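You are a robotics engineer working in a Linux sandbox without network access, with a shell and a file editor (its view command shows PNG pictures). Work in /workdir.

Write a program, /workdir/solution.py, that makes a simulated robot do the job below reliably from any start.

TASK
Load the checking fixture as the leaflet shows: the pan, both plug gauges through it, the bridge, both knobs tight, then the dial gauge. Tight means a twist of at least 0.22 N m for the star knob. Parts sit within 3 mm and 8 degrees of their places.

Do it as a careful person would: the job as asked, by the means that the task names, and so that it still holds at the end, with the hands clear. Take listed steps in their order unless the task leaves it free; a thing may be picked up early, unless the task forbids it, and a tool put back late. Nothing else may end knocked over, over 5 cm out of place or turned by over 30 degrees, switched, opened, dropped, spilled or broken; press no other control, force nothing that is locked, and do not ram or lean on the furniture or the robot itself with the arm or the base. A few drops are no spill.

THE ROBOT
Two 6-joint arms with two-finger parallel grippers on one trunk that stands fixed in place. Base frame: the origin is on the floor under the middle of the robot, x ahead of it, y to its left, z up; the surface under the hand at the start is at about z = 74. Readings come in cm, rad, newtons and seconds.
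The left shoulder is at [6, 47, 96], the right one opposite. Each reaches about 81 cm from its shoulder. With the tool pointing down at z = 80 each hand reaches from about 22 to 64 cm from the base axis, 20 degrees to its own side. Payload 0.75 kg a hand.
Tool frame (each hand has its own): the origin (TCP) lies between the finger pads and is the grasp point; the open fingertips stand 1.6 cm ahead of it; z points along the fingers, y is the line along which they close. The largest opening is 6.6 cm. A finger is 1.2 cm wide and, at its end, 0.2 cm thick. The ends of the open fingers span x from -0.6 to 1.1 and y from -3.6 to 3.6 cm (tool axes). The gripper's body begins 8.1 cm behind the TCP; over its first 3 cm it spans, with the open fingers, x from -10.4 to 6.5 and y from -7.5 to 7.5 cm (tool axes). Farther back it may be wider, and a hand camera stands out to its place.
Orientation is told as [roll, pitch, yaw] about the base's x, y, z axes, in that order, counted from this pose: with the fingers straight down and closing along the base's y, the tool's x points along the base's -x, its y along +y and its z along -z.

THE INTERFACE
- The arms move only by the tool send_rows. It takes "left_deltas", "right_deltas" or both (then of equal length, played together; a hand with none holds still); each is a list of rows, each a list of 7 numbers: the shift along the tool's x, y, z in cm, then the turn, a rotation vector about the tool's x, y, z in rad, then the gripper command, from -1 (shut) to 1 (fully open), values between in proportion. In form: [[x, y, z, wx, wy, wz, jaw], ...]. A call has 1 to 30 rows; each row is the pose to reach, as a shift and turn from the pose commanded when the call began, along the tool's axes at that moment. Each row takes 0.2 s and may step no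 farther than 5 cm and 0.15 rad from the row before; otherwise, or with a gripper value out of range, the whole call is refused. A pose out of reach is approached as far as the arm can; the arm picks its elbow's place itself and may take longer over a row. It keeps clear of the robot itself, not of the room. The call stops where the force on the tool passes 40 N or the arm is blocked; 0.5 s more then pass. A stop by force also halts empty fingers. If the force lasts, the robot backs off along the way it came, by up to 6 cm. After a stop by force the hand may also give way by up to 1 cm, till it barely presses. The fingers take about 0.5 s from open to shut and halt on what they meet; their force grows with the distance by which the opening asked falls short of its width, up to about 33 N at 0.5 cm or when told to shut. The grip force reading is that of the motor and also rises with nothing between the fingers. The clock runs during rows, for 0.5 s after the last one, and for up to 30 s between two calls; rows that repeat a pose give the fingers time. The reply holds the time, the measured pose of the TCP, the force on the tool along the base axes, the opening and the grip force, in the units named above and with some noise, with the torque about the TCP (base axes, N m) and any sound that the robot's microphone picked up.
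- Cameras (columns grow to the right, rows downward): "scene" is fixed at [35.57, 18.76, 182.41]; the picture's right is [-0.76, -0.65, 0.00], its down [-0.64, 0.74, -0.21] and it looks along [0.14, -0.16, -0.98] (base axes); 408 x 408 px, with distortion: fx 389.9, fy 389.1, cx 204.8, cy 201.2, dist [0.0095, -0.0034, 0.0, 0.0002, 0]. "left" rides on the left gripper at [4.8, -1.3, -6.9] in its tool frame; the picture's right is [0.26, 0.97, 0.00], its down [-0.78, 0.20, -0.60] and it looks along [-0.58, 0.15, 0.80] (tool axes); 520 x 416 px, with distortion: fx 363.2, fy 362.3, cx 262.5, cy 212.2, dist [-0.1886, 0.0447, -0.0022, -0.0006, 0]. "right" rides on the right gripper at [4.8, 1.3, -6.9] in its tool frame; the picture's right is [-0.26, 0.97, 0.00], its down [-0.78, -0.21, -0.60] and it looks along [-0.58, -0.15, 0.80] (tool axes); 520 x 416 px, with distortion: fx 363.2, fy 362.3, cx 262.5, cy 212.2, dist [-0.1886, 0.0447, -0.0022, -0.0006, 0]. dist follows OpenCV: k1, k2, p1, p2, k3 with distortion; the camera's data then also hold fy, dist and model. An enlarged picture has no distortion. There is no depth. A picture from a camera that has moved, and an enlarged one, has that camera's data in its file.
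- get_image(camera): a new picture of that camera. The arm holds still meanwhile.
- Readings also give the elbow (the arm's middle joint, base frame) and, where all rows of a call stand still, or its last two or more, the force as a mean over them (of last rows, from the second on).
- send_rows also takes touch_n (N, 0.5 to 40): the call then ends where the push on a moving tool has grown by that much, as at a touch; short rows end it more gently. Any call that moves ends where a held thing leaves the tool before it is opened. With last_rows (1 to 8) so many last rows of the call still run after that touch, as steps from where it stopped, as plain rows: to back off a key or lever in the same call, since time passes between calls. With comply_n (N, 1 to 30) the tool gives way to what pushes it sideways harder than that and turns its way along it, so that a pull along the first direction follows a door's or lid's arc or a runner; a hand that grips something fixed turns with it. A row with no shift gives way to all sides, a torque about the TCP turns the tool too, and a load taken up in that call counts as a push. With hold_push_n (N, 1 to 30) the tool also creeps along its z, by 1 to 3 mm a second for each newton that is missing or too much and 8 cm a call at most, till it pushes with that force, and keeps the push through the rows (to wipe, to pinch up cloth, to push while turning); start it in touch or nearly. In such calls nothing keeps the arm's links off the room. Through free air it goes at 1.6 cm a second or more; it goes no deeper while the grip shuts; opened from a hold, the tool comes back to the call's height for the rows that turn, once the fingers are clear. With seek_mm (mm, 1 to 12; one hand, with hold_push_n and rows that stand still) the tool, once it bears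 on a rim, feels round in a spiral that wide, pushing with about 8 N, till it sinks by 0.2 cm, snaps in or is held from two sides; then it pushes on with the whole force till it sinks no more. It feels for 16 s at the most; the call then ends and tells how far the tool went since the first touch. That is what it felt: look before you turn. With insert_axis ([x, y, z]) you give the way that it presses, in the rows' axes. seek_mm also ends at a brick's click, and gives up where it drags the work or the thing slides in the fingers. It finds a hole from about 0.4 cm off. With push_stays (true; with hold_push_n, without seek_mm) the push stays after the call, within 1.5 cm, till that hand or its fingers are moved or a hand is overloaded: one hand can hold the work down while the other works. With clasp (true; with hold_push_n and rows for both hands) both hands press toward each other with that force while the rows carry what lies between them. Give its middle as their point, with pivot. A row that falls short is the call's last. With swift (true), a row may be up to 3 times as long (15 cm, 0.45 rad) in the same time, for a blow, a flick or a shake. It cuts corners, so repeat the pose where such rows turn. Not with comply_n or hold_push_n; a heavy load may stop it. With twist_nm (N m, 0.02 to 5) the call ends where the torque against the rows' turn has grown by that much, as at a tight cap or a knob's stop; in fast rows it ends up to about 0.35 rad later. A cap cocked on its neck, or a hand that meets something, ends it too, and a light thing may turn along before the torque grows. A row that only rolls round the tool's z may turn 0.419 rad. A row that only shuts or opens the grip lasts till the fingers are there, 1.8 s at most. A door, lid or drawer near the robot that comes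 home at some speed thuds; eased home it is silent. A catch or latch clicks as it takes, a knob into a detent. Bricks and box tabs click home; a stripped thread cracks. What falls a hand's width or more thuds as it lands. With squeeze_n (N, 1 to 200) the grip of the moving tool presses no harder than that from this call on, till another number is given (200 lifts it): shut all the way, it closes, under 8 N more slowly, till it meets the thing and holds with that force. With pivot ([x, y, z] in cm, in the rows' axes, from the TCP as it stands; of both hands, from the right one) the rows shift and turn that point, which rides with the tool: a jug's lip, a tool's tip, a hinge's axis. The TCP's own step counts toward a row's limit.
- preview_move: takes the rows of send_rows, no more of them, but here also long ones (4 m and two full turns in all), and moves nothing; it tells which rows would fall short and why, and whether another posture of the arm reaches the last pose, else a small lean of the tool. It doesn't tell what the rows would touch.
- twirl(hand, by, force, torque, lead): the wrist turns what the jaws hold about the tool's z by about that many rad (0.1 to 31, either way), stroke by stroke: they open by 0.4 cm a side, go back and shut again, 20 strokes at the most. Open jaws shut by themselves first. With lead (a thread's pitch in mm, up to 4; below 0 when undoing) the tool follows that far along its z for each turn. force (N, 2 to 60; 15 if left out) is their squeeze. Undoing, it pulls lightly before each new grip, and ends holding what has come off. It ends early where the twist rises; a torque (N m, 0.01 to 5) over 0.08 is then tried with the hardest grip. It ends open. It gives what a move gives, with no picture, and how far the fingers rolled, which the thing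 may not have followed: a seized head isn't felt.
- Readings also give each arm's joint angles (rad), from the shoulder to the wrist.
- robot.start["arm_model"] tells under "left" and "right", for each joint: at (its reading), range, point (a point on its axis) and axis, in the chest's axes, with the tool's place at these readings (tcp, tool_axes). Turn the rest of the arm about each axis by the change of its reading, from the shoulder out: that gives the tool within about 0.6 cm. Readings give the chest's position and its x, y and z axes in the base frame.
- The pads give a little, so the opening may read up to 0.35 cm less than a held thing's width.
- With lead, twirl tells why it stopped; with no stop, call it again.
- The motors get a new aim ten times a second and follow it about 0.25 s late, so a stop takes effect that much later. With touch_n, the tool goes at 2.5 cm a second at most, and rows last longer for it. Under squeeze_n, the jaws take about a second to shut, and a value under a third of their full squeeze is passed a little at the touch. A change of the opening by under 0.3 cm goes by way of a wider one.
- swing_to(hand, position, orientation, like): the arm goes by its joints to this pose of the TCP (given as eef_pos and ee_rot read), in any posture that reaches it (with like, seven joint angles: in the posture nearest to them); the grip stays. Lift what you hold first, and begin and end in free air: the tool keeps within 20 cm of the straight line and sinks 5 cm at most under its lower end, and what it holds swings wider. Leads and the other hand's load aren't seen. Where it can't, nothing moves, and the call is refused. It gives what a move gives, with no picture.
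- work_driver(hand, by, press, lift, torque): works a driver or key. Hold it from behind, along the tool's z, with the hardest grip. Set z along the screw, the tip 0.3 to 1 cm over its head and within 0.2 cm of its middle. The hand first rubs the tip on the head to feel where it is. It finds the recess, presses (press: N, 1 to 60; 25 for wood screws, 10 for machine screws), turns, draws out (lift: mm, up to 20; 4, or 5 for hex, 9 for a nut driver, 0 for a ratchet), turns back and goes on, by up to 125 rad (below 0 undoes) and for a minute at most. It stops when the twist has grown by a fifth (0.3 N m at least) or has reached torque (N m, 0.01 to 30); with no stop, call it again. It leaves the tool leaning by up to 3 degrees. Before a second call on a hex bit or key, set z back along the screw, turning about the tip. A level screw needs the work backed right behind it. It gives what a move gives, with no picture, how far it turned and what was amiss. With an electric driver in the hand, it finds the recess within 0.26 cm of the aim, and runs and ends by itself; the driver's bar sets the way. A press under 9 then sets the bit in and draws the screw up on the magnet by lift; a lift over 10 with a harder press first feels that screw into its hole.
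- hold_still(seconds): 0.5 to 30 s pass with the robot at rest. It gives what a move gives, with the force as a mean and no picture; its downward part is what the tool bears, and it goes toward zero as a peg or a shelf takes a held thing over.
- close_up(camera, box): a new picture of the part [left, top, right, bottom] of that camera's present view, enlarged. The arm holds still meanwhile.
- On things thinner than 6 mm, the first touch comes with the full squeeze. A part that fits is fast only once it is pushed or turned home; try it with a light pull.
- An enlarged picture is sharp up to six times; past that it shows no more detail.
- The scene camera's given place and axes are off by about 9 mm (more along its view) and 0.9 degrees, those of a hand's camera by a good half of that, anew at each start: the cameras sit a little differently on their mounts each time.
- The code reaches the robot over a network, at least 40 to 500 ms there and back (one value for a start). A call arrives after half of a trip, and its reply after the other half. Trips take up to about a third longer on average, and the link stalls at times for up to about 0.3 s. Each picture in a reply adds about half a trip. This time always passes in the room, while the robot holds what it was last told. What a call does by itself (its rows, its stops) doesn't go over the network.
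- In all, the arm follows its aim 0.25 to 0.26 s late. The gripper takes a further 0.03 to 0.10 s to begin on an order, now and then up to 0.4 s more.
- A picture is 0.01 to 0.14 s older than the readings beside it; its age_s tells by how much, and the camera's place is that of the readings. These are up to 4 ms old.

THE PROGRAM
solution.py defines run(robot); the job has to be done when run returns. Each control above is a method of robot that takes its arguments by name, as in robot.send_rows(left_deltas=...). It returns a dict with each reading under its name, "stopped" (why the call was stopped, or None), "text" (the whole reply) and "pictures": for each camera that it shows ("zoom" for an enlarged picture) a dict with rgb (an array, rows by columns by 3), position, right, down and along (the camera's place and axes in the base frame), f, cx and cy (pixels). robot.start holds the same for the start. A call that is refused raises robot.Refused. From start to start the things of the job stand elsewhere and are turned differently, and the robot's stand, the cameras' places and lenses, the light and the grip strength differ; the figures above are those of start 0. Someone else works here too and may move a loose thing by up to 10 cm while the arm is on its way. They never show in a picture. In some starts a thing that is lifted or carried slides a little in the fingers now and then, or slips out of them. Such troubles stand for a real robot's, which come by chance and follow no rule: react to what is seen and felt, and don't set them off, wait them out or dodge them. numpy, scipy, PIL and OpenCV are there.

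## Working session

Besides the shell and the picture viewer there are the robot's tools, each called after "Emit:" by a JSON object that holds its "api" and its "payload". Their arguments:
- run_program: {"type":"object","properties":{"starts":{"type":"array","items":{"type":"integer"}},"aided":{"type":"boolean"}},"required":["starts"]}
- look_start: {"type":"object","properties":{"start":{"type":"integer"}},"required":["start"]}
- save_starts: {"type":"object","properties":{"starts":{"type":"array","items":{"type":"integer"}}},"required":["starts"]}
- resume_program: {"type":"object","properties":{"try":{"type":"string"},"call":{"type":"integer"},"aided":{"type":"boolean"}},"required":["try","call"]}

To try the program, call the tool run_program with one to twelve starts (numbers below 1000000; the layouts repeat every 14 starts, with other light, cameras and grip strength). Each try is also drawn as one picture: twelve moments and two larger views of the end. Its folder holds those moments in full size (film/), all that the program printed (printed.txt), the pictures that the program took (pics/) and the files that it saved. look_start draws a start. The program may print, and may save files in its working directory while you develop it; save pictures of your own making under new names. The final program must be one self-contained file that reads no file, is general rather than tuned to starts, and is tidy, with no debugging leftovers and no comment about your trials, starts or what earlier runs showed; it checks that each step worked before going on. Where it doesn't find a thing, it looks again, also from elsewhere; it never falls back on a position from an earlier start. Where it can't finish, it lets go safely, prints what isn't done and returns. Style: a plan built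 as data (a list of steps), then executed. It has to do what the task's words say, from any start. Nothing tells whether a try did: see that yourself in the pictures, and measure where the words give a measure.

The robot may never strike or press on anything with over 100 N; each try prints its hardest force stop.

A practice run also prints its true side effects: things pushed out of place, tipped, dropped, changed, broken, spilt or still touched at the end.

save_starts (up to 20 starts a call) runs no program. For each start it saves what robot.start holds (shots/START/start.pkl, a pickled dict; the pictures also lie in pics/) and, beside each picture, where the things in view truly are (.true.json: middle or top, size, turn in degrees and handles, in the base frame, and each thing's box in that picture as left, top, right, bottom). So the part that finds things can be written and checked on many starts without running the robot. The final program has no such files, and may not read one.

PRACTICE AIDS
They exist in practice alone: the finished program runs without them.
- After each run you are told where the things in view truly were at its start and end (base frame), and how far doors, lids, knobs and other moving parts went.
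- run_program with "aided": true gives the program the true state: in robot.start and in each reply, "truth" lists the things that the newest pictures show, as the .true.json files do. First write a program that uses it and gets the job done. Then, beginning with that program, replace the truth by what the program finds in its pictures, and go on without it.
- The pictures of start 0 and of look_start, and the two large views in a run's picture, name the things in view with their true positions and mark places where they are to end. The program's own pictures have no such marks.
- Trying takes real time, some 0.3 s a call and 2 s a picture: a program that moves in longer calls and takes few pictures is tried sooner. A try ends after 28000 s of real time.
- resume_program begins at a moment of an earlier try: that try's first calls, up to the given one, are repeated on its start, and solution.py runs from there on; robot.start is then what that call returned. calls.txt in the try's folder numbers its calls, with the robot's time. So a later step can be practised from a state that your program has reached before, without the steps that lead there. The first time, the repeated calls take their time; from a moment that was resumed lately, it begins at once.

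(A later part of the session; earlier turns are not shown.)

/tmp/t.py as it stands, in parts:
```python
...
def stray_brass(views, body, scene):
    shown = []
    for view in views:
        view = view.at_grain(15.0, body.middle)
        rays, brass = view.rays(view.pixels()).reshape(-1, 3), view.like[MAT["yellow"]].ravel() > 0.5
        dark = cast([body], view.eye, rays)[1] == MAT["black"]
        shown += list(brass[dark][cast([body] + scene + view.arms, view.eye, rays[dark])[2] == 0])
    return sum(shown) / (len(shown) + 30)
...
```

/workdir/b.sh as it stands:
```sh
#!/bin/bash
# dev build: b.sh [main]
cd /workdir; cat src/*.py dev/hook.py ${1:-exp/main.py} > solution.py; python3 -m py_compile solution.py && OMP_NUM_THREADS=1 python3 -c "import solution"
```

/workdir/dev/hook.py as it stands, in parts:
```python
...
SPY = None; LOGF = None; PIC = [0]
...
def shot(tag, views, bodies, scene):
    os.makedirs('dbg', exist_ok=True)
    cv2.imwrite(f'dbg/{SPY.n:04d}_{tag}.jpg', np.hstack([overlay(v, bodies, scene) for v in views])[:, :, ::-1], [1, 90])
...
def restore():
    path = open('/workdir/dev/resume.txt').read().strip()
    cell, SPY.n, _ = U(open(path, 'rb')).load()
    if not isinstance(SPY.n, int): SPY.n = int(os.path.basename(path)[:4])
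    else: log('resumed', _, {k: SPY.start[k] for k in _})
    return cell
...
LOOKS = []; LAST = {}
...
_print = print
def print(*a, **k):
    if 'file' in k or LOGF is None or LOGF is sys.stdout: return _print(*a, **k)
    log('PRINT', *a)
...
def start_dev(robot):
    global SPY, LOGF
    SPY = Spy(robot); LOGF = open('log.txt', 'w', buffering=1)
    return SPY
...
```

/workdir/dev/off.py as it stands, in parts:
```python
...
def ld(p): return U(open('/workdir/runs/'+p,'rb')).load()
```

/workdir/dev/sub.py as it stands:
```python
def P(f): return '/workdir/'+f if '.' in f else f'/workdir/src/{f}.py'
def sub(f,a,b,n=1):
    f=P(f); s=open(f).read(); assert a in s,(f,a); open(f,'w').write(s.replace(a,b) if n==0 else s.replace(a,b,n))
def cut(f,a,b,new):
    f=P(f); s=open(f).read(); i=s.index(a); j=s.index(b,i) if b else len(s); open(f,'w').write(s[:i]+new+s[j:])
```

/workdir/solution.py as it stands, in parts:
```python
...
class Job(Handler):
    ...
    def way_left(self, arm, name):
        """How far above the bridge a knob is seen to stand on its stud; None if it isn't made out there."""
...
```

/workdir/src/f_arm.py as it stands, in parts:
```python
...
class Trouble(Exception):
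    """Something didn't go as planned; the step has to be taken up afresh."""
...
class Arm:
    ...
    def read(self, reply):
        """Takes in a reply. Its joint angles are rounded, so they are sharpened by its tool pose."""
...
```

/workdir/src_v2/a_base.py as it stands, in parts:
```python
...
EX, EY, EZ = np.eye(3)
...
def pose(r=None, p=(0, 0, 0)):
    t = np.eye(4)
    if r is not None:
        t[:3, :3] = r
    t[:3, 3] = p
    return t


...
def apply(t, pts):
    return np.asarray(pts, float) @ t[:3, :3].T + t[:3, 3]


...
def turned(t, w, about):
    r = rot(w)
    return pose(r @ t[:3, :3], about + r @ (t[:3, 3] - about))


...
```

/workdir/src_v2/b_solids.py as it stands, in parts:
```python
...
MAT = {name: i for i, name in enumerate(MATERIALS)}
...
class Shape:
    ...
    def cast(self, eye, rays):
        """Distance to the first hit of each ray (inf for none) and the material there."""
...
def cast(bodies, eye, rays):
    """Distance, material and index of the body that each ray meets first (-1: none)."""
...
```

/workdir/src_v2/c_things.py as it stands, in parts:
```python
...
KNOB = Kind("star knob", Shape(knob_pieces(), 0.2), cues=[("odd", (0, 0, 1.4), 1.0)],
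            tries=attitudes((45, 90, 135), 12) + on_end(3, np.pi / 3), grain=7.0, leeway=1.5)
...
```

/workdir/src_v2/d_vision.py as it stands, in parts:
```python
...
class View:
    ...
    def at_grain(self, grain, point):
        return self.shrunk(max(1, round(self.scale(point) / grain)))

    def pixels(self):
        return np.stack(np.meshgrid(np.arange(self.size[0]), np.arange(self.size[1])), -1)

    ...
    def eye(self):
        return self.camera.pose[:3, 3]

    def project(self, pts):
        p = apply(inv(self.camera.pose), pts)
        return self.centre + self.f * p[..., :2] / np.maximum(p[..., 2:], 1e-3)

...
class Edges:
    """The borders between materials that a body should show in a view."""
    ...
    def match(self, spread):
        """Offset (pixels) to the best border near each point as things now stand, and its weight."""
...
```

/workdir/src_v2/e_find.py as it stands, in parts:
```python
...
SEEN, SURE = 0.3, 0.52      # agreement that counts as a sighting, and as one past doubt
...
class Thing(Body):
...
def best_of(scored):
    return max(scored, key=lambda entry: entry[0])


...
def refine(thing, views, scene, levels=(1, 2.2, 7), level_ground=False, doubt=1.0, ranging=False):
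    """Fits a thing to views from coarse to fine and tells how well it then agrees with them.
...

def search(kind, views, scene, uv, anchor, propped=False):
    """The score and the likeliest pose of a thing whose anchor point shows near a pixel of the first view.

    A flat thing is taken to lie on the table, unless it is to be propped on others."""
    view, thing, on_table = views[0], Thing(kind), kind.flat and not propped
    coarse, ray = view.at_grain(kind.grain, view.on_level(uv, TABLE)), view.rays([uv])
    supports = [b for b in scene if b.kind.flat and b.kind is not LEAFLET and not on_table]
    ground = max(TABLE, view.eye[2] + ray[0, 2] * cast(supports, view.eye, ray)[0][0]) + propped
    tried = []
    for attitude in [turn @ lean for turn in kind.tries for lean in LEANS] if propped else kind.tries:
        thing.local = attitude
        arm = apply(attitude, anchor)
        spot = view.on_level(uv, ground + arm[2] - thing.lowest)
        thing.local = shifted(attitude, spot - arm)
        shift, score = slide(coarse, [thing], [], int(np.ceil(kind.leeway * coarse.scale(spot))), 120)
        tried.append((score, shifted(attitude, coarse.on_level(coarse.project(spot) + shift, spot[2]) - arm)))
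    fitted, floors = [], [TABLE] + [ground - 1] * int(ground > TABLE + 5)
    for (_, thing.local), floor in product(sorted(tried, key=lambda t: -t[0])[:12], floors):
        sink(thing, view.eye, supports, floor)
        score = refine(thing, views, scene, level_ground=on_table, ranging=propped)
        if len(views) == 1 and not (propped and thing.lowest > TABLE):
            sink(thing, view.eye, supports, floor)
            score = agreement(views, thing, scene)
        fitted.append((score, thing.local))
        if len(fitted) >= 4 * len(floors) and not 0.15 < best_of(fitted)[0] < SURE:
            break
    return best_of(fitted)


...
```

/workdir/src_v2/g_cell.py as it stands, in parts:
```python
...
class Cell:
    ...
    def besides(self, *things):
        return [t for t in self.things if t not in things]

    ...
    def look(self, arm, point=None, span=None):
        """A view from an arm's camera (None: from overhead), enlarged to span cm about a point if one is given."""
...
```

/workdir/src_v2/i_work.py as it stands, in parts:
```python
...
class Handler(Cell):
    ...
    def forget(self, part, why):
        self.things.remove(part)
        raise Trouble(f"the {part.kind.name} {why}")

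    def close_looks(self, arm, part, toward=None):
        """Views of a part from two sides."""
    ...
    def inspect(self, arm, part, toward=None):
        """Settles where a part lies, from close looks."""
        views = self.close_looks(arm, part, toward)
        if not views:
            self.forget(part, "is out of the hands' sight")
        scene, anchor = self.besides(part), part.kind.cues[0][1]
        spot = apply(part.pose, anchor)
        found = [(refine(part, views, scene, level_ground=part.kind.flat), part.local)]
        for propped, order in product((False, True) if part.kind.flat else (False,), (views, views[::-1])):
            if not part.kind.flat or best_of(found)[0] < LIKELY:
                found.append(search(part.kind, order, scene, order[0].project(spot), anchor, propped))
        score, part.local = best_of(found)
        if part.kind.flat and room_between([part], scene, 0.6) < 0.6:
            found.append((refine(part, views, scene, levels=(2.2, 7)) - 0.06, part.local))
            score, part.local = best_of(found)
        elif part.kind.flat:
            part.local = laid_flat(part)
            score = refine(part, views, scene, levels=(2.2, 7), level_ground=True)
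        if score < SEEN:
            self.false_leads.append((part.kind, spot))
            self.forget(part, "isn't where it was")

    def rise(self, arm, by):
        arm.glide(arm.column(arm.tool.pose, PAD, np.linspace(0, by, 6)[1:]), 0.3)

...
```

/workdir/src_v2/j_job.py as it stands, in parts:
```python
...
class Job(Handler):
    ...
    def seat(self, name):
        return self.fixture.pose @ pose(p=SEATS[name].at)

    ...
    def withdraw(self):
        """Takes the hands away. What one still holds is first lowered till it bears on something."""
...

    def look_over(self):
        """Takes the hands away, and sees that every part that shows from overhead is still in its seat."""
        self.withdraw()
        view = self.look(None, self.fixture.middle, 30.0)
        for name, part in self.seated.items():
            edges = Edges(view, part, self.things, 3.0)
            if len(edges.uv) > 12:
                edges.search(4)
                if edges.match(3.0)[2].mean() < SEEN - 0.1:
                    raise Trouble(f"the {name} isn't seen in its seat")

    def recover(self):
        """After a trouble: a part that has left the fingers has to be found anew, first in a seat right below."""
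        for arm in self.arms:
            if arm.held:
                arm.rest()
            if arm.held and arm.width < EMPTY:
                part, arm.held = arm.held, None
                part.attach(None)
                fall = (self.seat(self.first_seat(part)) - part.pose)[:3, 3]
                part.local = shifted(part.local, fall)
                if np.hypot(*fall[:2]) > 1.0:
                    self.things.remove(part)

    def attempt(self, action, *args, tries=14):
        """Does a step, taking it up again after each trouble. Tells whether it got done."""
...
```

```bash
cd /workdir; export OMP_NUM_THREADS=1; cat > /tmp/e.py <<'EOF'
from sub import *
sub('e_find','''def search(kind, views''','''def stray_brass(knob, views, scene):
    """The share of a knob's black grip where the views show its brass collar instead."""
    shown = []
    for view in views:
        view = view.at_grain(15.0, knob.middle)
        rays, brass = view.rays(view.pixels()).reshape(-1, 3), view.like[MAT["yellow"]].ravel() > 0.5
        dark = cast([knob], view.eye, rays)[1] == MAT["black"]
        shown += list(brass[dark][cast([knob] + scene + view.arms, view.eye, rays[dark])[2] == 0])
    return sum(shown) / (len(shown) + 30)


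def settle_way_up(knob, views, scene):
    """A knob's outline is much the same either way up, so the colour of its collar has to tell how it lies."""
    if stray_brass(knob, views, scene) > 0.05:
        twin = Thing(KNOB, turned(knob.pose, np.pi * knob.pose[:3, 0], apply(knob.pose, 1.39 * EZ)))
        if refine(twin, views, scene) > SEEN and stray_brass(twin, views, scene) < 0.03:
            knob.local = twin.local


def search(kind, views''')
sub('i_work','''            self.forget(part, "isn't where it was")
''','''            self.forget(part, "isn't where it was")
        if part.kind is KNOB:
            settle_way_up(part, views, scene)
''')
EOF
PYTHONPATH=dev python3 /tmp/e.py; grep -n "^def turned" -A5 src/a_base.py
cat > /tmp/t2.py <<'EOF'
exec(open('/workdir/dev/off.py').read())
def log(*a): pass
FLIP=turned(np.eye(4),np.pi*EX,1.39*EZ)
half=int(sys.argv[1])
fs=sorted(glob.glob('/workdir/runs/03[5-9]_*/dbg/*_inspect.pkl'))
for f in fs[half::2]:
    c,L,a=ld(f.split('runs/')[1]); part=a[1]
    if part.kind is not KNOB: continue
    views=L[-2:]; scene=c.besides(part)
    anchor=KNOB.cues[0][1]; spot=apply(part.pose,anchor)
    found=[(refine(part,views,scene),part.local)]+[search(KNOB,o,scene,o[0].project(spot),anchor) for o in (views,views[::-1])]
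    s,part.local=best_of(found); good=part.local; tilt=np.degrees(np.arccos(np.clip(good[2,2],-1,1))); b0=stray_brass(part,views,scene)
    settle_way_up(part,views,scene); changed=not np.allclose(good,part.local); good=part.local; mid=part.middle
    part.local=good@FLIP; w=refine(part,views,scene); bw=stray_brass(part,views,scene)
    settle_way_up(part,views,scene)
    ok=np.degrees(np.arccos(np.clip(good[:3,2]@part.local[:3,2],-1,1)))
    print(f[14:26],f[31:35],f'tilt {tilt:4.0f} s {s:.2f} b {b0:.3f} changed {changed} | wrong {w:.2f} {bw:.3f} -> ang {ok:.0f} d {np.linalg.norm(part.middle-mid):.2f}',flush=True)
EOF
nproc; (timeout 400 python3 /tmp/t2.py 0 > /tmp/o0.txt 2>&1 & timeout 400 python3 /tmp/t2.py 1 > /tmp/o1.txt 2>&1; wait); cat /tmp/o0.txt /tmp/o1.txt | wc -l; cat /tmp/o0.txt /tmp/o1.txt | awk '$4>20 || $10=="True"' | sort; echo; cat /tmp/o0.txt /tmp/o1.txt | awk '$4<=20 {print $6-$13, $0}' | sort -n | head -12
```

```text
62:def turned(t, w, about):
63-    r = rot(w)
64-    return pose(r @ t[:3, :3], about + r @ (t[:3, 3] - about))
65-
66-
67-def wrap(a, period=2 * np.pi):
1
145
035_start240 0582 tilt   90 s 0.56 b 0.010 changed False | wrong 0.29 0.092 -> ang 0 d 0.00
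035_start240 0624 tilt   91 s 0.60 b 0.004 changed False | wrong 0.32 0.008 -> ang 175 d 0.91
035_start242 0072 tilt   45 s 0.66 b 0.000 changed False | wrong 0.38 0.006 -> ang 179 d 0.84
035_start242 0347 tilt   87 s 0.67 b 0.007 changed False | wrong 0.42 0.006 -> ang 180 d 0.81
035_start243 0604 tilt   45 s 0.58 b 0.001 changed False | wrong 0.30 0.001 -> ang 179 d 0.84
035_start245 0458 tilt  178 s 0.53 b 0.003 changed False | wrong 0.56 0.234 -> ang 0 d 0.00
035_start245 0475 tilt   45 s 0.63 b 0.003 changed False | wrong 0.33 0.003 -> ang 180 d 0.85
035_start245 0594 tilt  178 s 0.54 b 0.002 changed False | wrong 0.54 0.219 -> ang 0 d 0.00
035_start245 0628 tilt   90 s 0.63 b 0.008 changed False | wrong 0.44 0.169 -> ang 0 d 0.00
036_start247 0416 tilt   45 s 0.57 b 0.001 changed False | wrong 0.34 0.015 -> ang 180 d 0.82
036_start254 0603 tilt   90 s 0.58 b 0.011 changed False | wrong 0.30 0.130 -> ang 0 d 0.00
036_start254 0637 tilt   91 s 0.66 b 0.005 changed False | wrong 0.33 0.018 -> ang 177 d 0.88
036_start256 0075 tilt   45 s 0.61 b 0.000 changed False | wrong 0.37 0.012 -> ang 180 d 0.82
036_start256 0352 tilt   90 s 0.65 b 0.009 changed False | wrong 0.46 0.173 -> ang 0 d 0.00
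036_start257 0522 tilt   45 s 0.60 b 0.000 changed False | wrong 0.31 0.000 -> ang 179 d 0.86
037_start259 0564 tilt  178 s 0.53 b 0.000 changed False | wrong 0.46 0.214 -> ang 0 d 0.00
037_start259 0597 tilt   90 s 0.62 b 0.006 changed False | wrong 0.44 0.169 -> ang 0 d 0.00
037_start261 0444 tilt   45 s 0.54 b 0.002 changed False | wrong 0.33 0.020 -> ang 180 d 0.83
037_start268 0373 tilt   90 s 0.57 b 0.003 changed False | wrong 0.22 0.017 -> ang 169 d 1.00
037_start268 0413 tilt   90 s 0.53 b 0.003 changed False | wrong 0.31 0.097 -> ang 0 d 0.00
037_start271 0475 tilt   45 s 0.61 b 0.000 changed False | wrong 0.34 0.000 -> ang 179 d 0.86
038_start282 0558 tilt   90 s 0.58 b 0.009 changed False | wrong 0.32 0.133 -> ang 0 d 0.00
038_start282 0590 tilt   90 s 0.60 b 0.005 changed False | wrong 0.34 0.008 -> ang 174 d 0.89
039_start301 0563 tilt  178 s 0.53 b 0.000 changed False | wrong 0.48 0.149 -> ang 0 d 0.00
039_start301 0598 tilt   91 s 0.65 b 0.002 changed False | wrong 0.41 0.028 -> ang 180 d 0.83
039_start303 0425 tilt   45 s 0.57 b 0.000 changed False | wrong 0.33 0.011 -> ang 179 d 0.83
039_start310 0587 tilt   90 s 0.59 b 0.009 changed False | wrong 0.27 0.098 -> ang 0 d 0.01
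039_start310 0622 tilt   91 s 0.60 b 0.000 changed False | wrong 0.35 0.008 -> ang 180 d 0.82
039_start313 0467 tilt   45 s 0.61 b 0.000 changed False | wrong 0.33 0.000 -> ang 179 d 0.86

0.24 036_start254 0389 tilt    1 s 0.55 b 0.000 changed False | wrong 0.31 0.000 -> ang 180 d 0.84
0.24 037_start268 0361 tilt    1 s 0.53 b 0.000 changed False | wrong 0.29 0.000 -> ang 178 d 0.82
0.24 039_start301 0421 tilt    1 s 0.55 b 0.000 changed False | wrong 0.31 0.000 -> ang 179 d 0.86
0.26 037_start271 0673 tilt    0 s 0.57 b 0.000 changed False | wrong 0.31 0.000 -> ang 180 d 0.84
0.26 038_start281 0387 tilt    1 s 0.59 b 0.000 changed False | wrong 0.33 0.000 -> ang 180 d 0.84
0.26 039_start310 0372 tilt    1 s 0.56 b 0.000 changed False | wrong 0.30 0.000 -> ang 180 d 0.84
0.27 035_start239 0455 tilt    1 s 0.52 b 0.000 changed False | wrong 0.25 0.000 -> ang 178 d 0.82
0.27 035_start246 0303 tilt    1 s 0.52 b 0.000 changed False | wrong 0.25 0.000 -> ang 179 d 0.84
0.27 036_start257 0757 tilt    1 s 0.56 b 0.000 changed False | wrong 0.29 0.000 -> ang 180 d 0.83
0.27 039_start307 0297 tilt    1 s 0.50 b 0.000 changed False | wrong 0.23 0.000 -> ang 178 d 0.85
0.28 035_start239 0341 tilt    0 s 0.55 b 0.000 changed False | wrong 0.27 0.000 -> ang 179 d 0.84
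0.28 035_start240 0358 tilt    1 s 0.56 b 0.000 changed False | wrong 0.28 0.000 -> ang 180 d 0.84
```

```bash
cd /workdir; export OMP_NUM_THREADS=1; cat src/*.py > solution.py; python3 -c "import solution" && awk 'length>120' solution.py | wc -l; diff final_v2.py solution.py; cp solution.py final_v3.py; md5sum solution.py; python3 -c "print([ (s,s%14) for s in (7021,8001,8015,8010,8011,8012,8002,8003,8004,8005,8006,8007)])"
```

```text
0
766a767,785
> def stray_brass(knob, views, scene):
>     """The share of a knob's black grip where the views show its brass collar instead."""
>     shown = []
>     for view in views:
>         view = view.at_grain(15.0, knob.middle)
>         rays, brass = view.rays(view.pixels()).reshape(-1, 3), view.like[MAT["yellow"]].ravel() > 0.5
>         dark = cast([knob], view.eye, rays)[1] == MAT["black"]
>         shown += list(brass[dark][cast([knob] + scene + view.arms, view.eye, rays[dark])[2] == 0])
>     return sum(shown) / (len(shown) + 30)
> 
> 
> def settle_way_up(knob, views, scene):
>     """A knob's outline is much the same either way up, so the colour of its collar has to tell how it lies."""
>     if stray_brass(knob, views, scene) > 0.05:
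>         twin = Thing(KNOB, turned(knob.pose, np.pi * knob.pose[:3, 0], apply(knob.pose, 1.39 * EZ)))
>         if refine(twin, views, scene) > SEEN and stray_brass(twin, views, scene) < 0.03:
>             knob.local = twin.local
> 
> 
1678a1698,1699
>         if part.kind is KNOB:
>             settle_way_up(part, views, scene)
0191c1f14b7612a8db58ca7fafe95852  solution.py
[(7021, 7), (8001, 7), (8015, 7), (8010, 2), (8011, 3), (8012, 4), (8002, 8), (8003, 9), (8004, 10), (8005, 11), (8006, 12), (8007, 13)]
```

Emit:
{"api": "run_program", "payload": {"starts": [7021,8001,8015,8010,8011,8012,8002,8003,8004,8005,8006,8007]}}

```text
start 7021: the program ran to its end; ended at 1478 s after 893 calls; force stops 0; side effects: none; picture: runs/045_start7021/film.png
truly, at the start (base frame, cm): 
truly, at the end (base frame, cm): cover pan middle [52.0, -1.0, 78.6], turned -90.0 degrees; round plug gauge middle [49.2, 3.5, 78.4], turned -153.0 degrees; square plug gauge middle [54.8, -5.5, 78.4], turned 90.0 degrees; clamp bridge middle [52.0, -1.1, 80.6], turned -90.0 degrees; dial gauge middle [52.0, -1.1, 80.4], turned -89.0 degrees; star knob middle [52.0, 9.6, 82.2], turned 105.0 degrees; star knob middle [52.0, -11.6, 82.2], turned 125.0 degrees
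Trying again: the pan has moved
Trying again: the bridge was hemmed in
The fixture is loaded.

start 8001: the program ran to its end; ended at 1500 s after 948 calls; force stops 0; side effects: none; picture: runs/045_start8001/film.png
truly, at the start (base frame, cm): 
truly, at the end (base frame, cm): cover pan middle [52.0, -1.0, 78.6], turned -90.0 degrees; round plug gauge middle [49.2, 3.5, 78.4], turned -166.0 degrees; square plug gauge middle [54.8, -5.5, 78.4], turned 90.0 degrees; clamp bridge middle [52.0, -0.9, 80.6], turned -90.0 degrees; dial gauge middle [52.0, -1.0, 80.4], turned -90.0 degrees; star knob middle [52.0, 9.6, 82.2], turned 167.0 degrees; star knob middle [52.0, -11.6, 82.2], turned 160.0 degrees
Trying again: the bridge was hemmed in
Trying again: the bridge was hemmed in
Trying again: a move with the star knob stopped in row 8 (right hand): the held thing left the tool; the commanded pose is now the measured one
The fixture is loaded.

start 8015: the program ran to its end; ended at 1788 s after 850 calls; force stops 0; side effects: none; picture: runs/045_start8015/film.png
truly, at the start (base frame, cm): 
truly, at the end (base frame, cm): cover pan middle [52.0, -1.0, 78.6], turned -90.0 degrees; round plug gauge middle [49.2, 3.5, 78.4], turned -165.0 degrees; square plug gauge middle [54.8, -5.5, 78.4], turned 90.0 degrees; clamp bridge middle [52.0, -1.0, 80.6], turned 90.0 degrees; dial gauge middle [52.0, -1.0, 80.4], turned -89.0 degrees; star knob middle [52.0, 9.6, 82.2], turned 156.0 degrees; star knob middle [52.0, -11.6, 82.2], turned 143.0 degrees
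Trying again: the bridge was hemmed in
Trying again: the bridge was hemmed in
Trying again: the bridge has moved
The fixture is loaded.

start 8010: the program ran to its end; ended at 1927 s after 1025 calls; force stops 0; side effects: none; picture: runs/045_start8010/film.png
truly, at the start (base frame, cm): cover pan middle [36.1, 15.0, 75.4], turned 77.0 degrees; round plug gauge middle [43.2, -28.3, 76.2], turned -104.0 degrees; square plug gauge middle [38.9, -34.8, 76.2], turned -29.0 degrees; clamp bridge middle [61.0, 29.8, 74.6], turned 7.0 degrees; dial gauge middle [56.0, -24.8, 76.1], turned -41.0 degrees; star knob middle [51.2, -33.7, 76.6], turned 4.0 degrees; star knob middle [61.4, -41.7, 75.6], turned 94.0 degrees
truly, at the end (base frame, cm): cover pan middle [52.0, -6.0, 78.6], turned -90.0 degrees; round plug gauge middle [49.2, -1.5, 78.4], turned 44.0 degrees; square plug gauge middle [54.8, -10.5, 78.4], turned 180.0 degrees; clamp bridge middle [52.0, -6.0, 80.6], turned 90.0 degrees; dial gauge middle [52.0, -6.0, 80.4], turned -88.0 degrees; star knob middle [52.0, 4.6, 82.2], turned 149.0 degrees; star knob middle [52.0, -16.6, 82.2], turned 27.0 degrees
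Trying again: the bridge has moved
Trying again: a move with the bridge stopped in row 19 (right hand): the held thing left the tool; the commanded pose is now the measured one
Trying again: a move with the star knob stopped in row 20 (right hand): the held thing left the tool; the commanded pose is now the measured one
The fixture is loaded.

start 8011: the program ran to its end; ended at 1627 s after 959 calls; force stops 0; side effects: none; picture: runs/045_start8011/film.png
truly, at the start (base frame, cm): cover pan middle [37.3, 26.8, 75.4], turned 137.0 degrees; round plug gauge middle [63.1, -28.0, 76.2], turned 139.0 degrees; square plug gauge middle [34.5, -34.6, 76.2], turned -139.0 degrees; clamp bridge middle [45.7, 13.8, 74.6], turned -177.0 degrees; dial gauge middle [45.3, -20.9, 76.3], turned -162.0 degrees; star knob middle [63.0, -43.5, 75.0], turned 54.0 degrees; star knob middle [50.4, -35.4, 76.6], turned 90.0 degrees
truly, at the end (base frame, cm): cover pan middle [52.0, -6.0, 78.6], turned -90.0 degrees; round plug gauge middle [49.2, -1.5, 78.4], turned 114.0 degrees; square plug gauge middle [54.8, -10.5, 78.4], turned 89.0 degrees; clamp bridge middle [52.0, -5.9, 80.6], turned 90.0 degrees; dial gauge middle [52.1, -5.9, 80.4], turned -90.0 degrees; star knob middle [52.0, -16.6, 82.2], turned -2.0 degrees; star knob middle [52.0, 4.6, 82.2], turned -123.0 degrees
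The fixture is loaded.

start 8012: the program ran to its end; ended at 1622 s after 870 calls; force stops 0; side effects: none; picture: runs/045_start8012/film.png
truly, at the start (base frame, cm): cover pan middle [43.9, 24.3, 75.4], turned 67.0 degrees; round plug gauge middle [36.4, 3.1, 76.2], turned -119.0 degrees; square plug gauge middle [44.7, -30.1, 76.2], turned -124.0 degrees; clamp bridge middle [57.9, 28.8, 74.6], turned -84.0 degrees; dial gauge middle [42.1, -14.8, 75.3], turned -35.0 degrees; star knob middle [61.7, -0.4, 75.2], turned -82.0 degrees; star knob middle [62.0, -33.0, 75.0], turned -145.0 degrees
truly, at the end (base frame, cm): cover pan middle [52.0, -1.0, 78.6], turned -90.0 degrees; round plug gauge middle [49.2, 3.5, 78.4], turned -19.0 degrees; square plug gauge middle [54.8, -5.5, 78.4], turned 91.0 degrees; clamp bridge middle [52.1, -1.0, 80.6], turned -90.0 degrees; dial gauge middle [52.1, -1.0, 80.4], turned -89.0 degrees; star knob middle [52.0, 9.6, 82.2], turned -26.0 degrees; star knob middle [52.0, -11.6, 82.2], turned 163.0 degrees
Trying again: the right knob still turns
The fixture is loaded.

start 8002: the program ran to its end; ended at 1381 s after 779 calls; force stops 0; side effects: none; picture: runs/045_start8002/film.png
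truly, at the start (base frame, cm): cover pan middle [44.3, 31.7, 75.4], turned 100.0 degrees; round plug gauge middle [47.3, -16.2, 76.2], turned -116.0 degrees; square plug gauge middle [64.2, -30.0, 76.2], turned 85.0 degrees; clamp bridge middle [63.7, 38.2, 74.6], turned -39.0 degrees; dial gauge middle [37.6, -31.2, 75.3], turned -171.0 degrees; star knob middle [62.3, -21.9, 75.0], turned -42.0 degrees; star knob middle [51.3, -32.1, 76.6], turned -155.0 degrees
truly, at the end (base frame, cm): cover pan middle [52.0, -1.0, 78.6], turned -90.0 degrees; round plug gauge middle [49.2, 3.5, 78.4], turned 158.0 degrees; square plug gauge middle [54.8, -5.5, 78.4], turned 90.0 degrees; clamp bridge middle [52.0, -1.0, 80.6], turned -90.0 degrees; dial gauge middle [52.0, -1.1, 80.4], turned -91.0 degrees; star knob middle [52.0, -11.6, 82.2], turned -93.0 degrees; star knob middle [52.0, 9.6, 82.2], turned -37.0 degrees
The fixture is loaded.

start 8003: the program ran to its end; ended at 1597 s after 853 calls; force stops 0; side effects: none; picture: runs/045_start8003/film.png
truly, at the start (base frame, cm): cover pan middle [42.8, 24.4, 75.4], turned 73.0 degrees; round plug gauge middle [35.7, 2.1, 76.2], turned -125.0 degrees; square plug gauge middle [65.8, -29.8, 76.2], turned 75.0 degrees; clamp bridge middle [61.9, 36.3, 74.6], turned -86.0 degrees; dial gauge middle [38.2, -6.9, 77.0], turned -109.0 degrees; star knob middle [64.5, 9.9, 75.0], turned -102.0 degrees; star knob middle [46.9, -40.4, 75.2], turned -73.0 degrees
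truly, at the end (base frame, cm): cover pan middle [52.0, -1.0, 78.6], turned -90.0 degrees; round plug gauge middle [49.2, 3.5, 78.4], turned -106.0 degrees; square plug gauge middle [54.8, -5.5, 78.4], turned 91.0 degrees; clamp bridge middle [52.0, -1.1, 80.6], turned -90.0 degrees; dial gauge middle [52.0, -1.1, 80.4], turned -90.0 degrees; star knob middle [52.0, -11.6, 82.2], turned 54.0 degrees; star knob middle [52.0, 9.6, 82.2], turned 20.0 degrees
Trying again: the star knob has moved
Trying again: the left knob isn't down on the bridge yet
The fixture is loaded.

start 8004: the program ran to its end; ended at 1320 s after 881 calls; force stops 0; side effects: none; picture: runs/045_start8004/film.png
truly, at the start (base frame, cm): cover pan middle [34.5, 30.0, 75.4], turned 57.0 degrees; round plug gauge middle [36.2, -27.9, 76.2], turned -164.0 degrees; square plug gauge middle [50.3, -18.4, 76.2], turned 149.0 degrees; clamp bridge middle [65.4, 28.5, 74.6], turned -35.0 degrees; dial gauge middle [64.8, -32.6, 75.3], turned -114.0 degrees; star knob middle [61.6, -18.7, 75.0], turned -6.0 degrees; star knob middle [39.7, -18.5, 75.0], turned 89.0 degrees
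truly, at the end (base frame, cm): cover pan middle [52.0, -1.0, 78.6], turned -90.0 degrees; round plug gauge middle [49.2, 3.5, 78.4], turned 86.0 degrees; square plug gauge middle [54.8, -5.5, 78.4], turned 180.0 degrees; clamp bridge middle [52.1, -1.0, 80.6], turned -90.0 degrees; dial gauge middle [52.0, -1.0, 80.4], turned -91.0 degrees; star knob middle [52.0, -11.6, 82.2], turned -91.0 degrees; star knob middle [52.0, 9.6, 82.2], turned -174.0 degrees
Trying again: the bridge has moved
The fixture is loaded.

start 8005: the program ran to its end; ended at 1387 s after 951 calls; force stops 0; side effects: none; picture: runs/045_start8005/film.png
truly, at the start (base frame, cm): cover pan middle [37.3, 15.4, 75.4], turned -4.0 degrees; round plug gauge middle [38.9, -21.0, 76.2], turned 65.0 degrees; square plug gauge middle [64.2, -23.7, 76.2], turned 2.0 degrees; clamp bridge middle [42.7, -3.5, 74.6], turned 9.0 degrees; dial gauge middle [45.7, -43.7, 76.1], turned -91.0 degrees; star knob middle [48.2, -53.6, 76.6], turned 90.0 degrees; star knob middle [41.2, -33.4, 75.0], turned -148.0 degrees
truly, at the end (base frame, cm): cover pan middle [52.0, -21.0, 78.6], turned -90.0 degrees; round plug gauge middle [49.2, -16.5, 78.4], turned 33.0 degrees; square plug gauge middle [54.8, -25.5, 78.4], turned 0.0 degrees; clamp bridge middle [52.0, -21.0, 80.6], turned 90.0 degrees; dial gauge middle [52.0, -21.0, 80.4], turned -89.0 degrees; star knob middle [52.0, -10.4, 82.2], turned 93.0 degrees; star knob middle [52.0, -31.6, 82.2], turned 125.0 degrees
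Trying again: the pan can't be taken where it lies
Trying again: the pan isn't seen in its seat
Trying again: the pan isn't seen in its seat
Trying again: the pan isn't seen in its seat
Trying again: the pan isn't seen in its seat
Trying again: the pan isn't seen in its seat
Trying again: the pan isn't seen in its seat
Trying again: the pan isn't seen in its seat
Trying again: the pan isn't seen in its seat
Trying again: the pan isn't seen in its seat
Trying again: the pan isn't seen in its seat
Trying again: the pan isn't seen in its seat
Trying again: the pan isn't seen in its seat
Trying again: the pan isn't seen in its seat
Trying again: the pan isn't seen in its seat
Not done: check the loaded fixture

start 8006: the program ran to its end; ended at 1588 s after 810 calls; force stops 0; side effects: none; picture: runs/045_start8006/film.png
truly, at the start (base frame, cm): cover pan middle [40.8, 25.6, 75.4], turned -45.0 degrees; round plug gauge middle [38.9, -0.7, 76.2], turned 74.0 degrees; square plug gauge middle [41.9, -31.8, 76.2], turned -96.0 degrees; clamp bridge middle [55.6, 32.7, 74.6], turned -101.0 degrees; dial gauge middle [61.2, -9.6, 76.3], turned -92.0 degrees; star knob middle [58.7, -44.5, 75.0], turned -127.0 degrees; star knob middle [41.6, -13.0, 75.0], turned 124.0 degrees
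truly, at the end (base frame, cm): cover pan middle [52.0, -0.9, 78.6], turned -90.0 degrees; round plug gauge middle [49.2, 3.5, 78.4], turned 134.0 degrees; square plug gauge middle [54.8, -5.5, 78.4], turned 0.0 degrees; clamp bridge middle [52.1, -1.0, 80.6], turned 90.0 degrees; dial gauge middle [52.1, -1.1, 80.4], turned -89.0 degrees; star knob middle [52.0, 9.6, 82.2], turned -5.0 degrees; star knob middle [52.0, -11.6, 82.2], turned 64.0 degrees
The fixture is loaded.

start 8007: the program ran to its end; ended at 1605 s after 986 calls; force stops 0; side effects: none; picture: runs/045_start8007/film.png
truly, at the start (base frame, cm): cover pan middle [43.8, 27.4, 75.4], turned 112.0 degrees; round plug gauge middle [47.2, 8.8, 76.2], turned 146.0 degrees; square plug gauge middle [41.5, -5.4, 76.2], turned 8.0 degrees; clamp bridge middle [64.3, 39.9, 74.6], turned 59.0 degrees; dial gauge middle [58.4, -35.0, 76.1], turned -117.0 degrees; star knob middle [59.7, -24.0, 76.6], turned -73.0 degrees; star knob middle [68.7, -32.8, 75.0], turned -87.0 degrees
truly, at the end (base frame, cm): cover pan middle [57.0, 4.0, 78.6], turned -90.0 degrees; round plug gauge middle [54.2, 8.5, 78.4], turned -122.0 degrees; square plug gauge middle [59.8, -0.5, 78.4], turned 0.0 degrees; clamp bridge middle [57.0, 4.0, 80.6], turned -90.0 degrees; dial gauge middle [57.0, 4.0, 80.4], turned -90.0 degrees; star knob middle [57.0, 14.6, 82.2], turned 60.0 degrees; star knob middle [57.0, -6.6, 82.2], turned 152.0 degrees
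Trying again: a move with the pan stopped in row 8 (left hand): the held thing left the tool; the commanded pose is now the measured one
The fixture is loaded.
```

```bash
cd /workdir; ls runs/045_start8005; ls runs/045_start8005/pics | tail -6; tail -5 runs/045_start8005/calls.txt | cut -c1-200; python3 - <<'EOF'
import cv2,glob,numpy as np
ims=[]
for s in (8005,8004,8006,8007,8010,8011):
    f=sorted(glob.glob(f'/workdir/runs/045_start{s}/pics/*.png'),key=lambda p:int(p.split('/')[-1].split('_')[0]))[-1]; print(f)
    im=cv2.imread(f); im=cv2.resize(im,(480,480)); cv2.putText(im,str(s),(5,20),0,0.7,(0,0,255),2); ims.append(im)
cv2.imwrite('/tmp/over.png',np.vstack([np.hstack(ims[:3]),np.hstack(ims[3:])]))
EOF
```

```text
calls.txt
film
film.png
pics
printed.txt
solution.py
992_zoom.json
992_zoom.png
995_zoom.json
995_zoom.png
998_zoom.json
998_zoom.png
947 1385.9 s close_up
948 1386.1 s close_up
949 1386.2 s close_up
950 1386.4 s close_up
951 1386.5 s close_up
/workdir/runs/045_start8005/pics/1013_zoom.png
/workdir/runs/045_start8004/pics/939_zoom.png
/workdir/runs/045_start8006/pics/872_zoom.png
/workdir/runs/045_start8007/pics/1049_zoom.png
/workdir/runs/045_start8010/pics/1090_zoom.png
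/workdir/runs/045_start8011/pics/1023_zoom.png
```

View /workdir/runs/045_start8005/film.png

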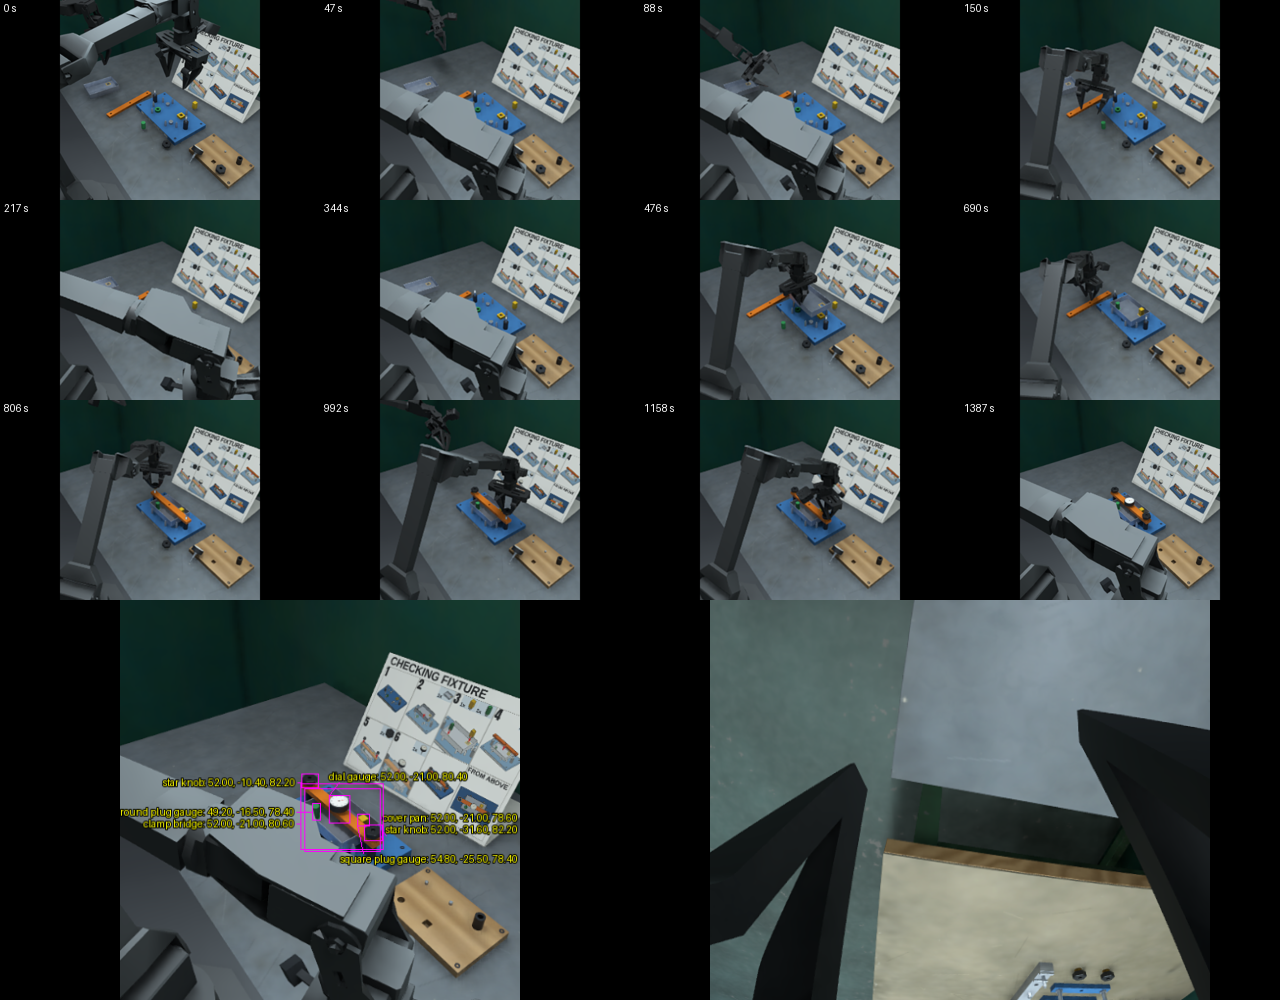

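View /tmp/over.png

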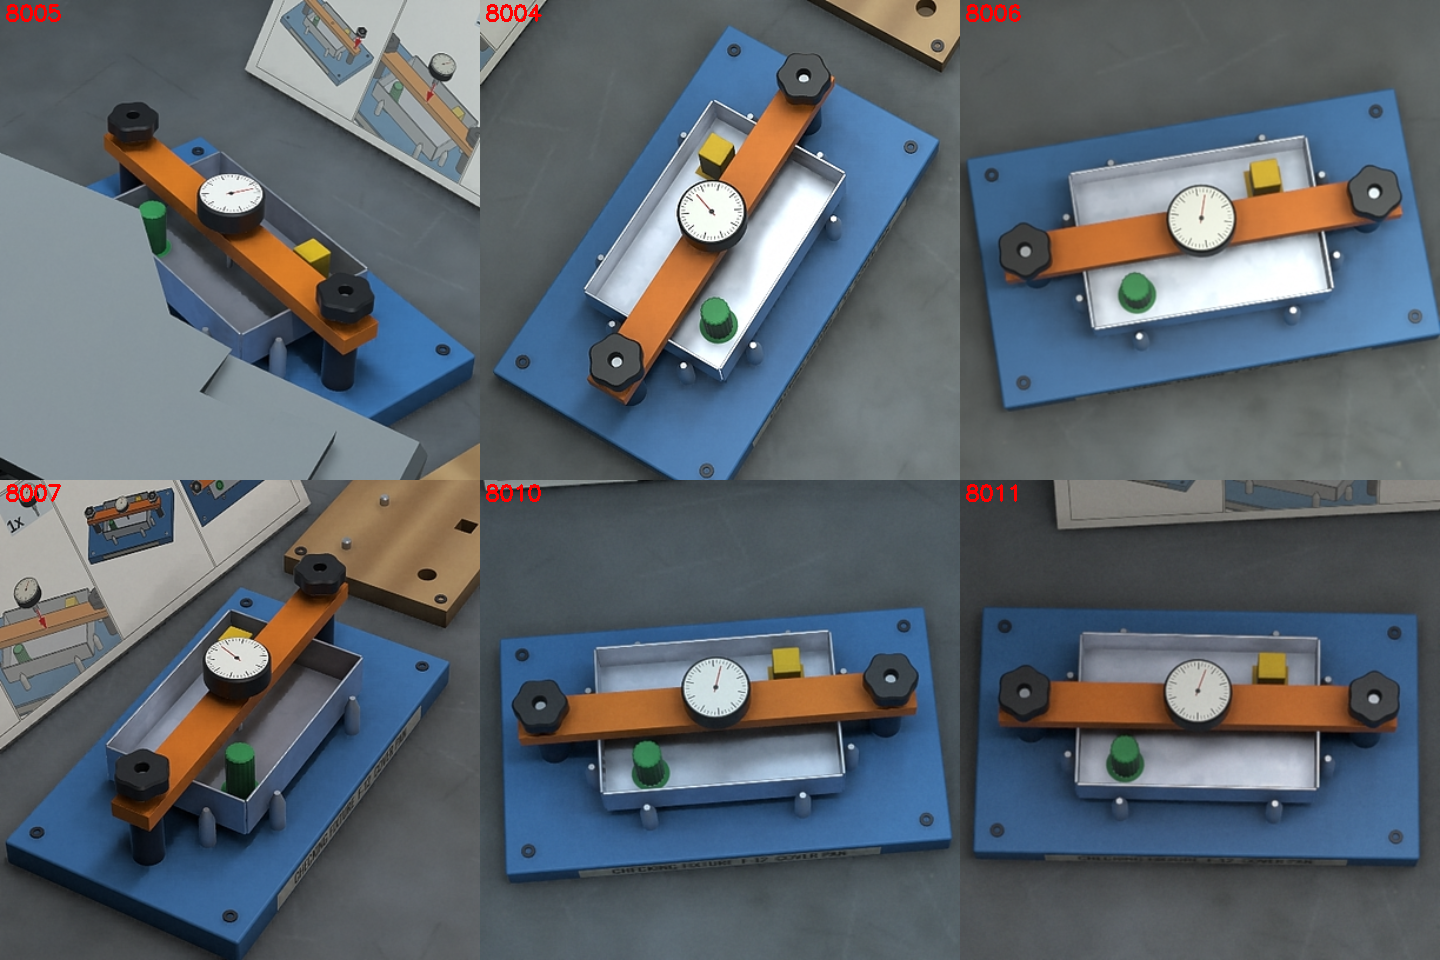

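```bash
cd /workdir; export OMP_NUM_THREADS=1; cp -r src src_v3; cat > /tmp/e.py <<'EOF'
from sub import *
cut('j_job','''    def look_over(self):''','''    def recover(self):''','''    def in_doubt(self, part, view):
        """Whether a view that ought to show a part fails to."""
        edges = Edges(view, part, self.things, 3.0)
        if len(edges.uv) <= 12:
            return False
        edges.search(4)
        return edges.match(3.0)[2].mean() < SEEN - 0.1

    def seen_seated(self, arm, name):
        """Whether an arm's camera makes a part out in its seat."""
        part = self.seated[name]
        views, twin = self.anchor(self.close_looks(arm, part)), Thing(part.kind, part.pose)
        return bool(views) and refine(twin, views, self.besides(part), levels=(7,), doubt=0.05) > SEEN

    def look_over(self):
        """Sees that every part is still in its seat: from overhead, and in doubt from close by. The hands end clear."""
        self.withdraw()
        view = self.look(None, self.fixture.middle, 30.0)
        for name in [name for name, part in self.seated.items() if self.in_doubt(part, view)]:
            if not any(self.seen_seated(arm, name) for arm in self.arms):
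                raise Trouble(f"the {name} isn't seen in its seat")
        self.withdraw()

''')
EOF
PYTHONPATH=dev python3 /tmp/e.py; cat exp/main.py; ls exp; cat dev/resume.txt; ls runs/039_start305/dbg | grep -E "ck_|over"; tail -8 runs/039_start305/log.txt; tail -3 runs/039_start305/calls.txt; ls runs/039_start307/dbg | grep -E "ck_|over" | tail -3; tail -3 runs/039_start307/calls.txt
```

```text
def run(robot):
    spy=start_dev(robot)
    try:
        if robot.start['time_s']>1: job=restore()
        else: job=Job(spy); job.step=0
        while job.step<len(PLAN):
            title,action,*args=PLAN[job.step]; log('STEP',title)
            if not job.attempt(getattr(Job,action.__name__),*args):
                job.attempt(Job.free_hands, tries=3); job.attempt(Job.withdraw, tries=2)
                log('NOT DONE',title); _print('NOT DONE',title); return
            job.step+=1
            if job.step>2: checkpoint(job,title)
        log('ALL DONE'); _print('ALL DONE')
    except Exception:
        log(traceback.format_exc()); _print('CRASH')
drop.py
e1.py
e2.py
e3.py
e4.py
e5.py
lib0.py
lift.py
m1.py
m2.py
m3.py
m4.py
main.py
percept.py
probe.py
probe2.py
tight.py
/workdir/runs/028_start229/dbg/ck_0868.pkl
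0085_check_unmoved.pkl
0120_check_unmoved.pkl
0173_check_unmoved.pkl
0222_check_unmoved.pkl
0279_check_unmoved.pkl
0350_check_unmoved.pkl
0463_check_unmoved.pkl
0657_check_unmoved.pkl
0732_over.jpg
ck_0073.pkl
ck_0074.pkl
ck_0163.pkl
ck_0212.pkl
ck_0268.pkl
ck_0340.pkl
ck_0391.pkl
ck_0453.pkl
ck_0499.pkl
ck_0603.pkl
ck_0647.pkl
ck_0705.pkl
ck_0730.pkl
ck_0733.pkl
over.pkl
[716 1118s] settle 2 [-0.58  0.89  1.32]
[723 1127s] located dial g [ 51.19 -20.63  80.41] tilt 0.1 in fixture [0.05 0.   3.41] moved [-0.02 -0.04  0.02] score 0.65
[723 1127s] sits dial True [0.44 0.06 0.09]
[729 1139s] needle 0.7023933721251222 [([52.1, -21.0, 80.4], -89.0, 0)]
[730 1140s] CHECKPOINT turn the dial as the leaflet shows it
[730 1140s] STEP check the loaded fixture
[733 1146s] CHECKPOINT check the loaded fixture
[733 1146s] ALL DONE
731 1144.8 s send_rows
732 1144.9 s close_up
733 1146.1 s send_rows
ck_0991.pkl
ck_0994.pkl
over.pkl
992 1562.2 s send_rows
993 1562.3 s close_up
994 1563.5 s send_rows
```

```bash
cd /workdir; export OMP_NUM_THREADS=1; echo /workdir/runs/039_start305/dbg/ck_0730.pkl > dev/resume.txt; cat > exp/over.py <<'EOF'
def run(robot):
    spy=start_dev(robot)
    try:
        job=restore()
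        f=Job.seen_seated
        def g(self,arm,name):
            r=f(self,arm,name); _print(name,arm.name,r,round(LAST['score'],2),SPY.n); shot('seen',LOOKS[-2:],[self.seated[name]],self.things); return r
        Job.seen_seated=g
        Job.in_doubt=lambda s,p,v: True
        _print(job.attempt(Job.look_over,tries=1))
        for n in ('pan','round plug','square plug'): job.seen_seated(job.arms[1],n)
        job.withdraw()
    except Exception:
        _print(traceback.format_exc())
EOF
./b.sh exp/over.py
```

```text
(no output)
```

Emit:
{"api": "resume_program", "payload": {"try": "039_start305", "call": 730}}

```text
start 305: the program ran to its end; ended at 1252 s after 64 calls; force stops 0; side effects: none; picture: runs/046_start305/film.png
truly, at the start (base frame, cm): cover pan middle [37.3, 15.4, 75.4], turned -4.0 degrees; round plug gauge middle [38.9, -21.0, 76.2], turned 65.0 degrees; square plug gauge middle [64.2, -23.7, 76.2], turned 2.0 degrees; clamp bridge middle [42.7, -3.5, 74.6], turned 9.0 degrees; dial gauge middle [45.7, -43.7, 76.1], turned -91.0 degrees; star knob middle [48.2, -53.6, 76.6], turned 90.0 degrees; star knob middle [41.2, -33.4, 75.0], turned -148.0 degrees
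truly, at the end (base frame, cm): cover pan middle [52.0, -21.0, 78.6], turned -90.0 degrees; round plug gauge middle [49.2, -16.5, 78.4], turned 6.0 degrees; square plug gauge middle [54.8, -25.5, 78.4], turned 0.0 degrees; clamp bridge middle [52.1, -21.0, 80.6], turned 90.0 degrees; dial gauge middle [52.1, -21.0, 80.4], turned -89.0 degrees; star knob middle [52.0, -10.4, 82.2], turned -116.0 degrees; star knob middle [52.0, -31.6, 82.2], turned 141.0 degrees
pan left True 0.47 739
round plug left True 0.59 745
square plug left True 0.54 751
bridge left True 0.22 757
left knob left True 0.57 763
right knob left False 0.25 767
right knob right False 0.21 775
False
pan right True 0.41 781
round plug right True 0.56 787
square plug right True 0.46 793
```

```bash
cd /workdir; cp final_v3.py solution.py
```

```text
(no output)
```

```bash
cd /workdir; export OMP_NUM_THREADS=1; cat > /tmp/e.py <<'EOF'
from sub import *
sub('j_job','''        part = self.seated[name]
        views, twin =''','''        part = self.seated[name]
        if part.kind is KNOB:
            return self.way_left(arm, name) is not None
        views, twin =''')
EOF
PYTHONPATH=dev python3 /tmp/e.py; cat src/*.py > solution.py; python3 -c "import solution" && awk 'length>120' solution.py | wc -l; diff final_v3.py solution.py; cp solution.py final_v4.py; md5sum solution.py; grep -nE "open\(|pickle|SPY|truth|imwrite" solution.py
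```

```text
0
2287a2288,2303
>     def in_doubt(self, part, view):
>         """Whether a view that ought to show a part fails to."""
>         edges = Edges(view, part, self.things, 3.0)
>         if len(edges.uv) <= 12:
>             return False
>         edges.search(4)
>         return edges.match(3.0)[2].mean() < SEEN - 0.1
> 
>     def seen_seated(self, arm, name):
>         """Whether an arm's camera makes a part out in its seat."""
>         part = self.seated[name]
>         if part.kind is KNOB:
>             return self.way_left(arm, name) is not None
>         views, twin = self.anchor(self.close_looks(arm, part)), Thing(part.kind, part.pose)
>         return bool(views) and refine(twin, views, self.besides(part), levels=(7,), doubt=0.05) > SEEN
> 
2289c2305
<         """Takes the hands away, and sees that every part that shows from overhead is still in its seat."""
---
>         """Sees that every part is still in its seat: from overhead, and in doubt from close by. The hands end clear."""
2292,2297c2308,2311
<         for name, part in self.seated.items():
<             edges = Edges(view, part, self.things, 3.0)
<             if len(edges.uv) > 12:
<                 edges.search(4)
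<                 if edges.match(3.0)[2].mean() < SEEN - 0.1:
<                     raise Trouble(f"the {name} isn't seen in its seat")
---
>         for name in [name for name, part in self.seated.items() if self.in_doubt(part, view)]:
>             if not any(self.seen_seated(arm, name) for arm in self.arms):
>                 raise Trouble(f"the {name} isn't seen in its seat")
>         self.withdraw()
75fd2686a81a4caab6c4c85841b9be58  solution.py
```

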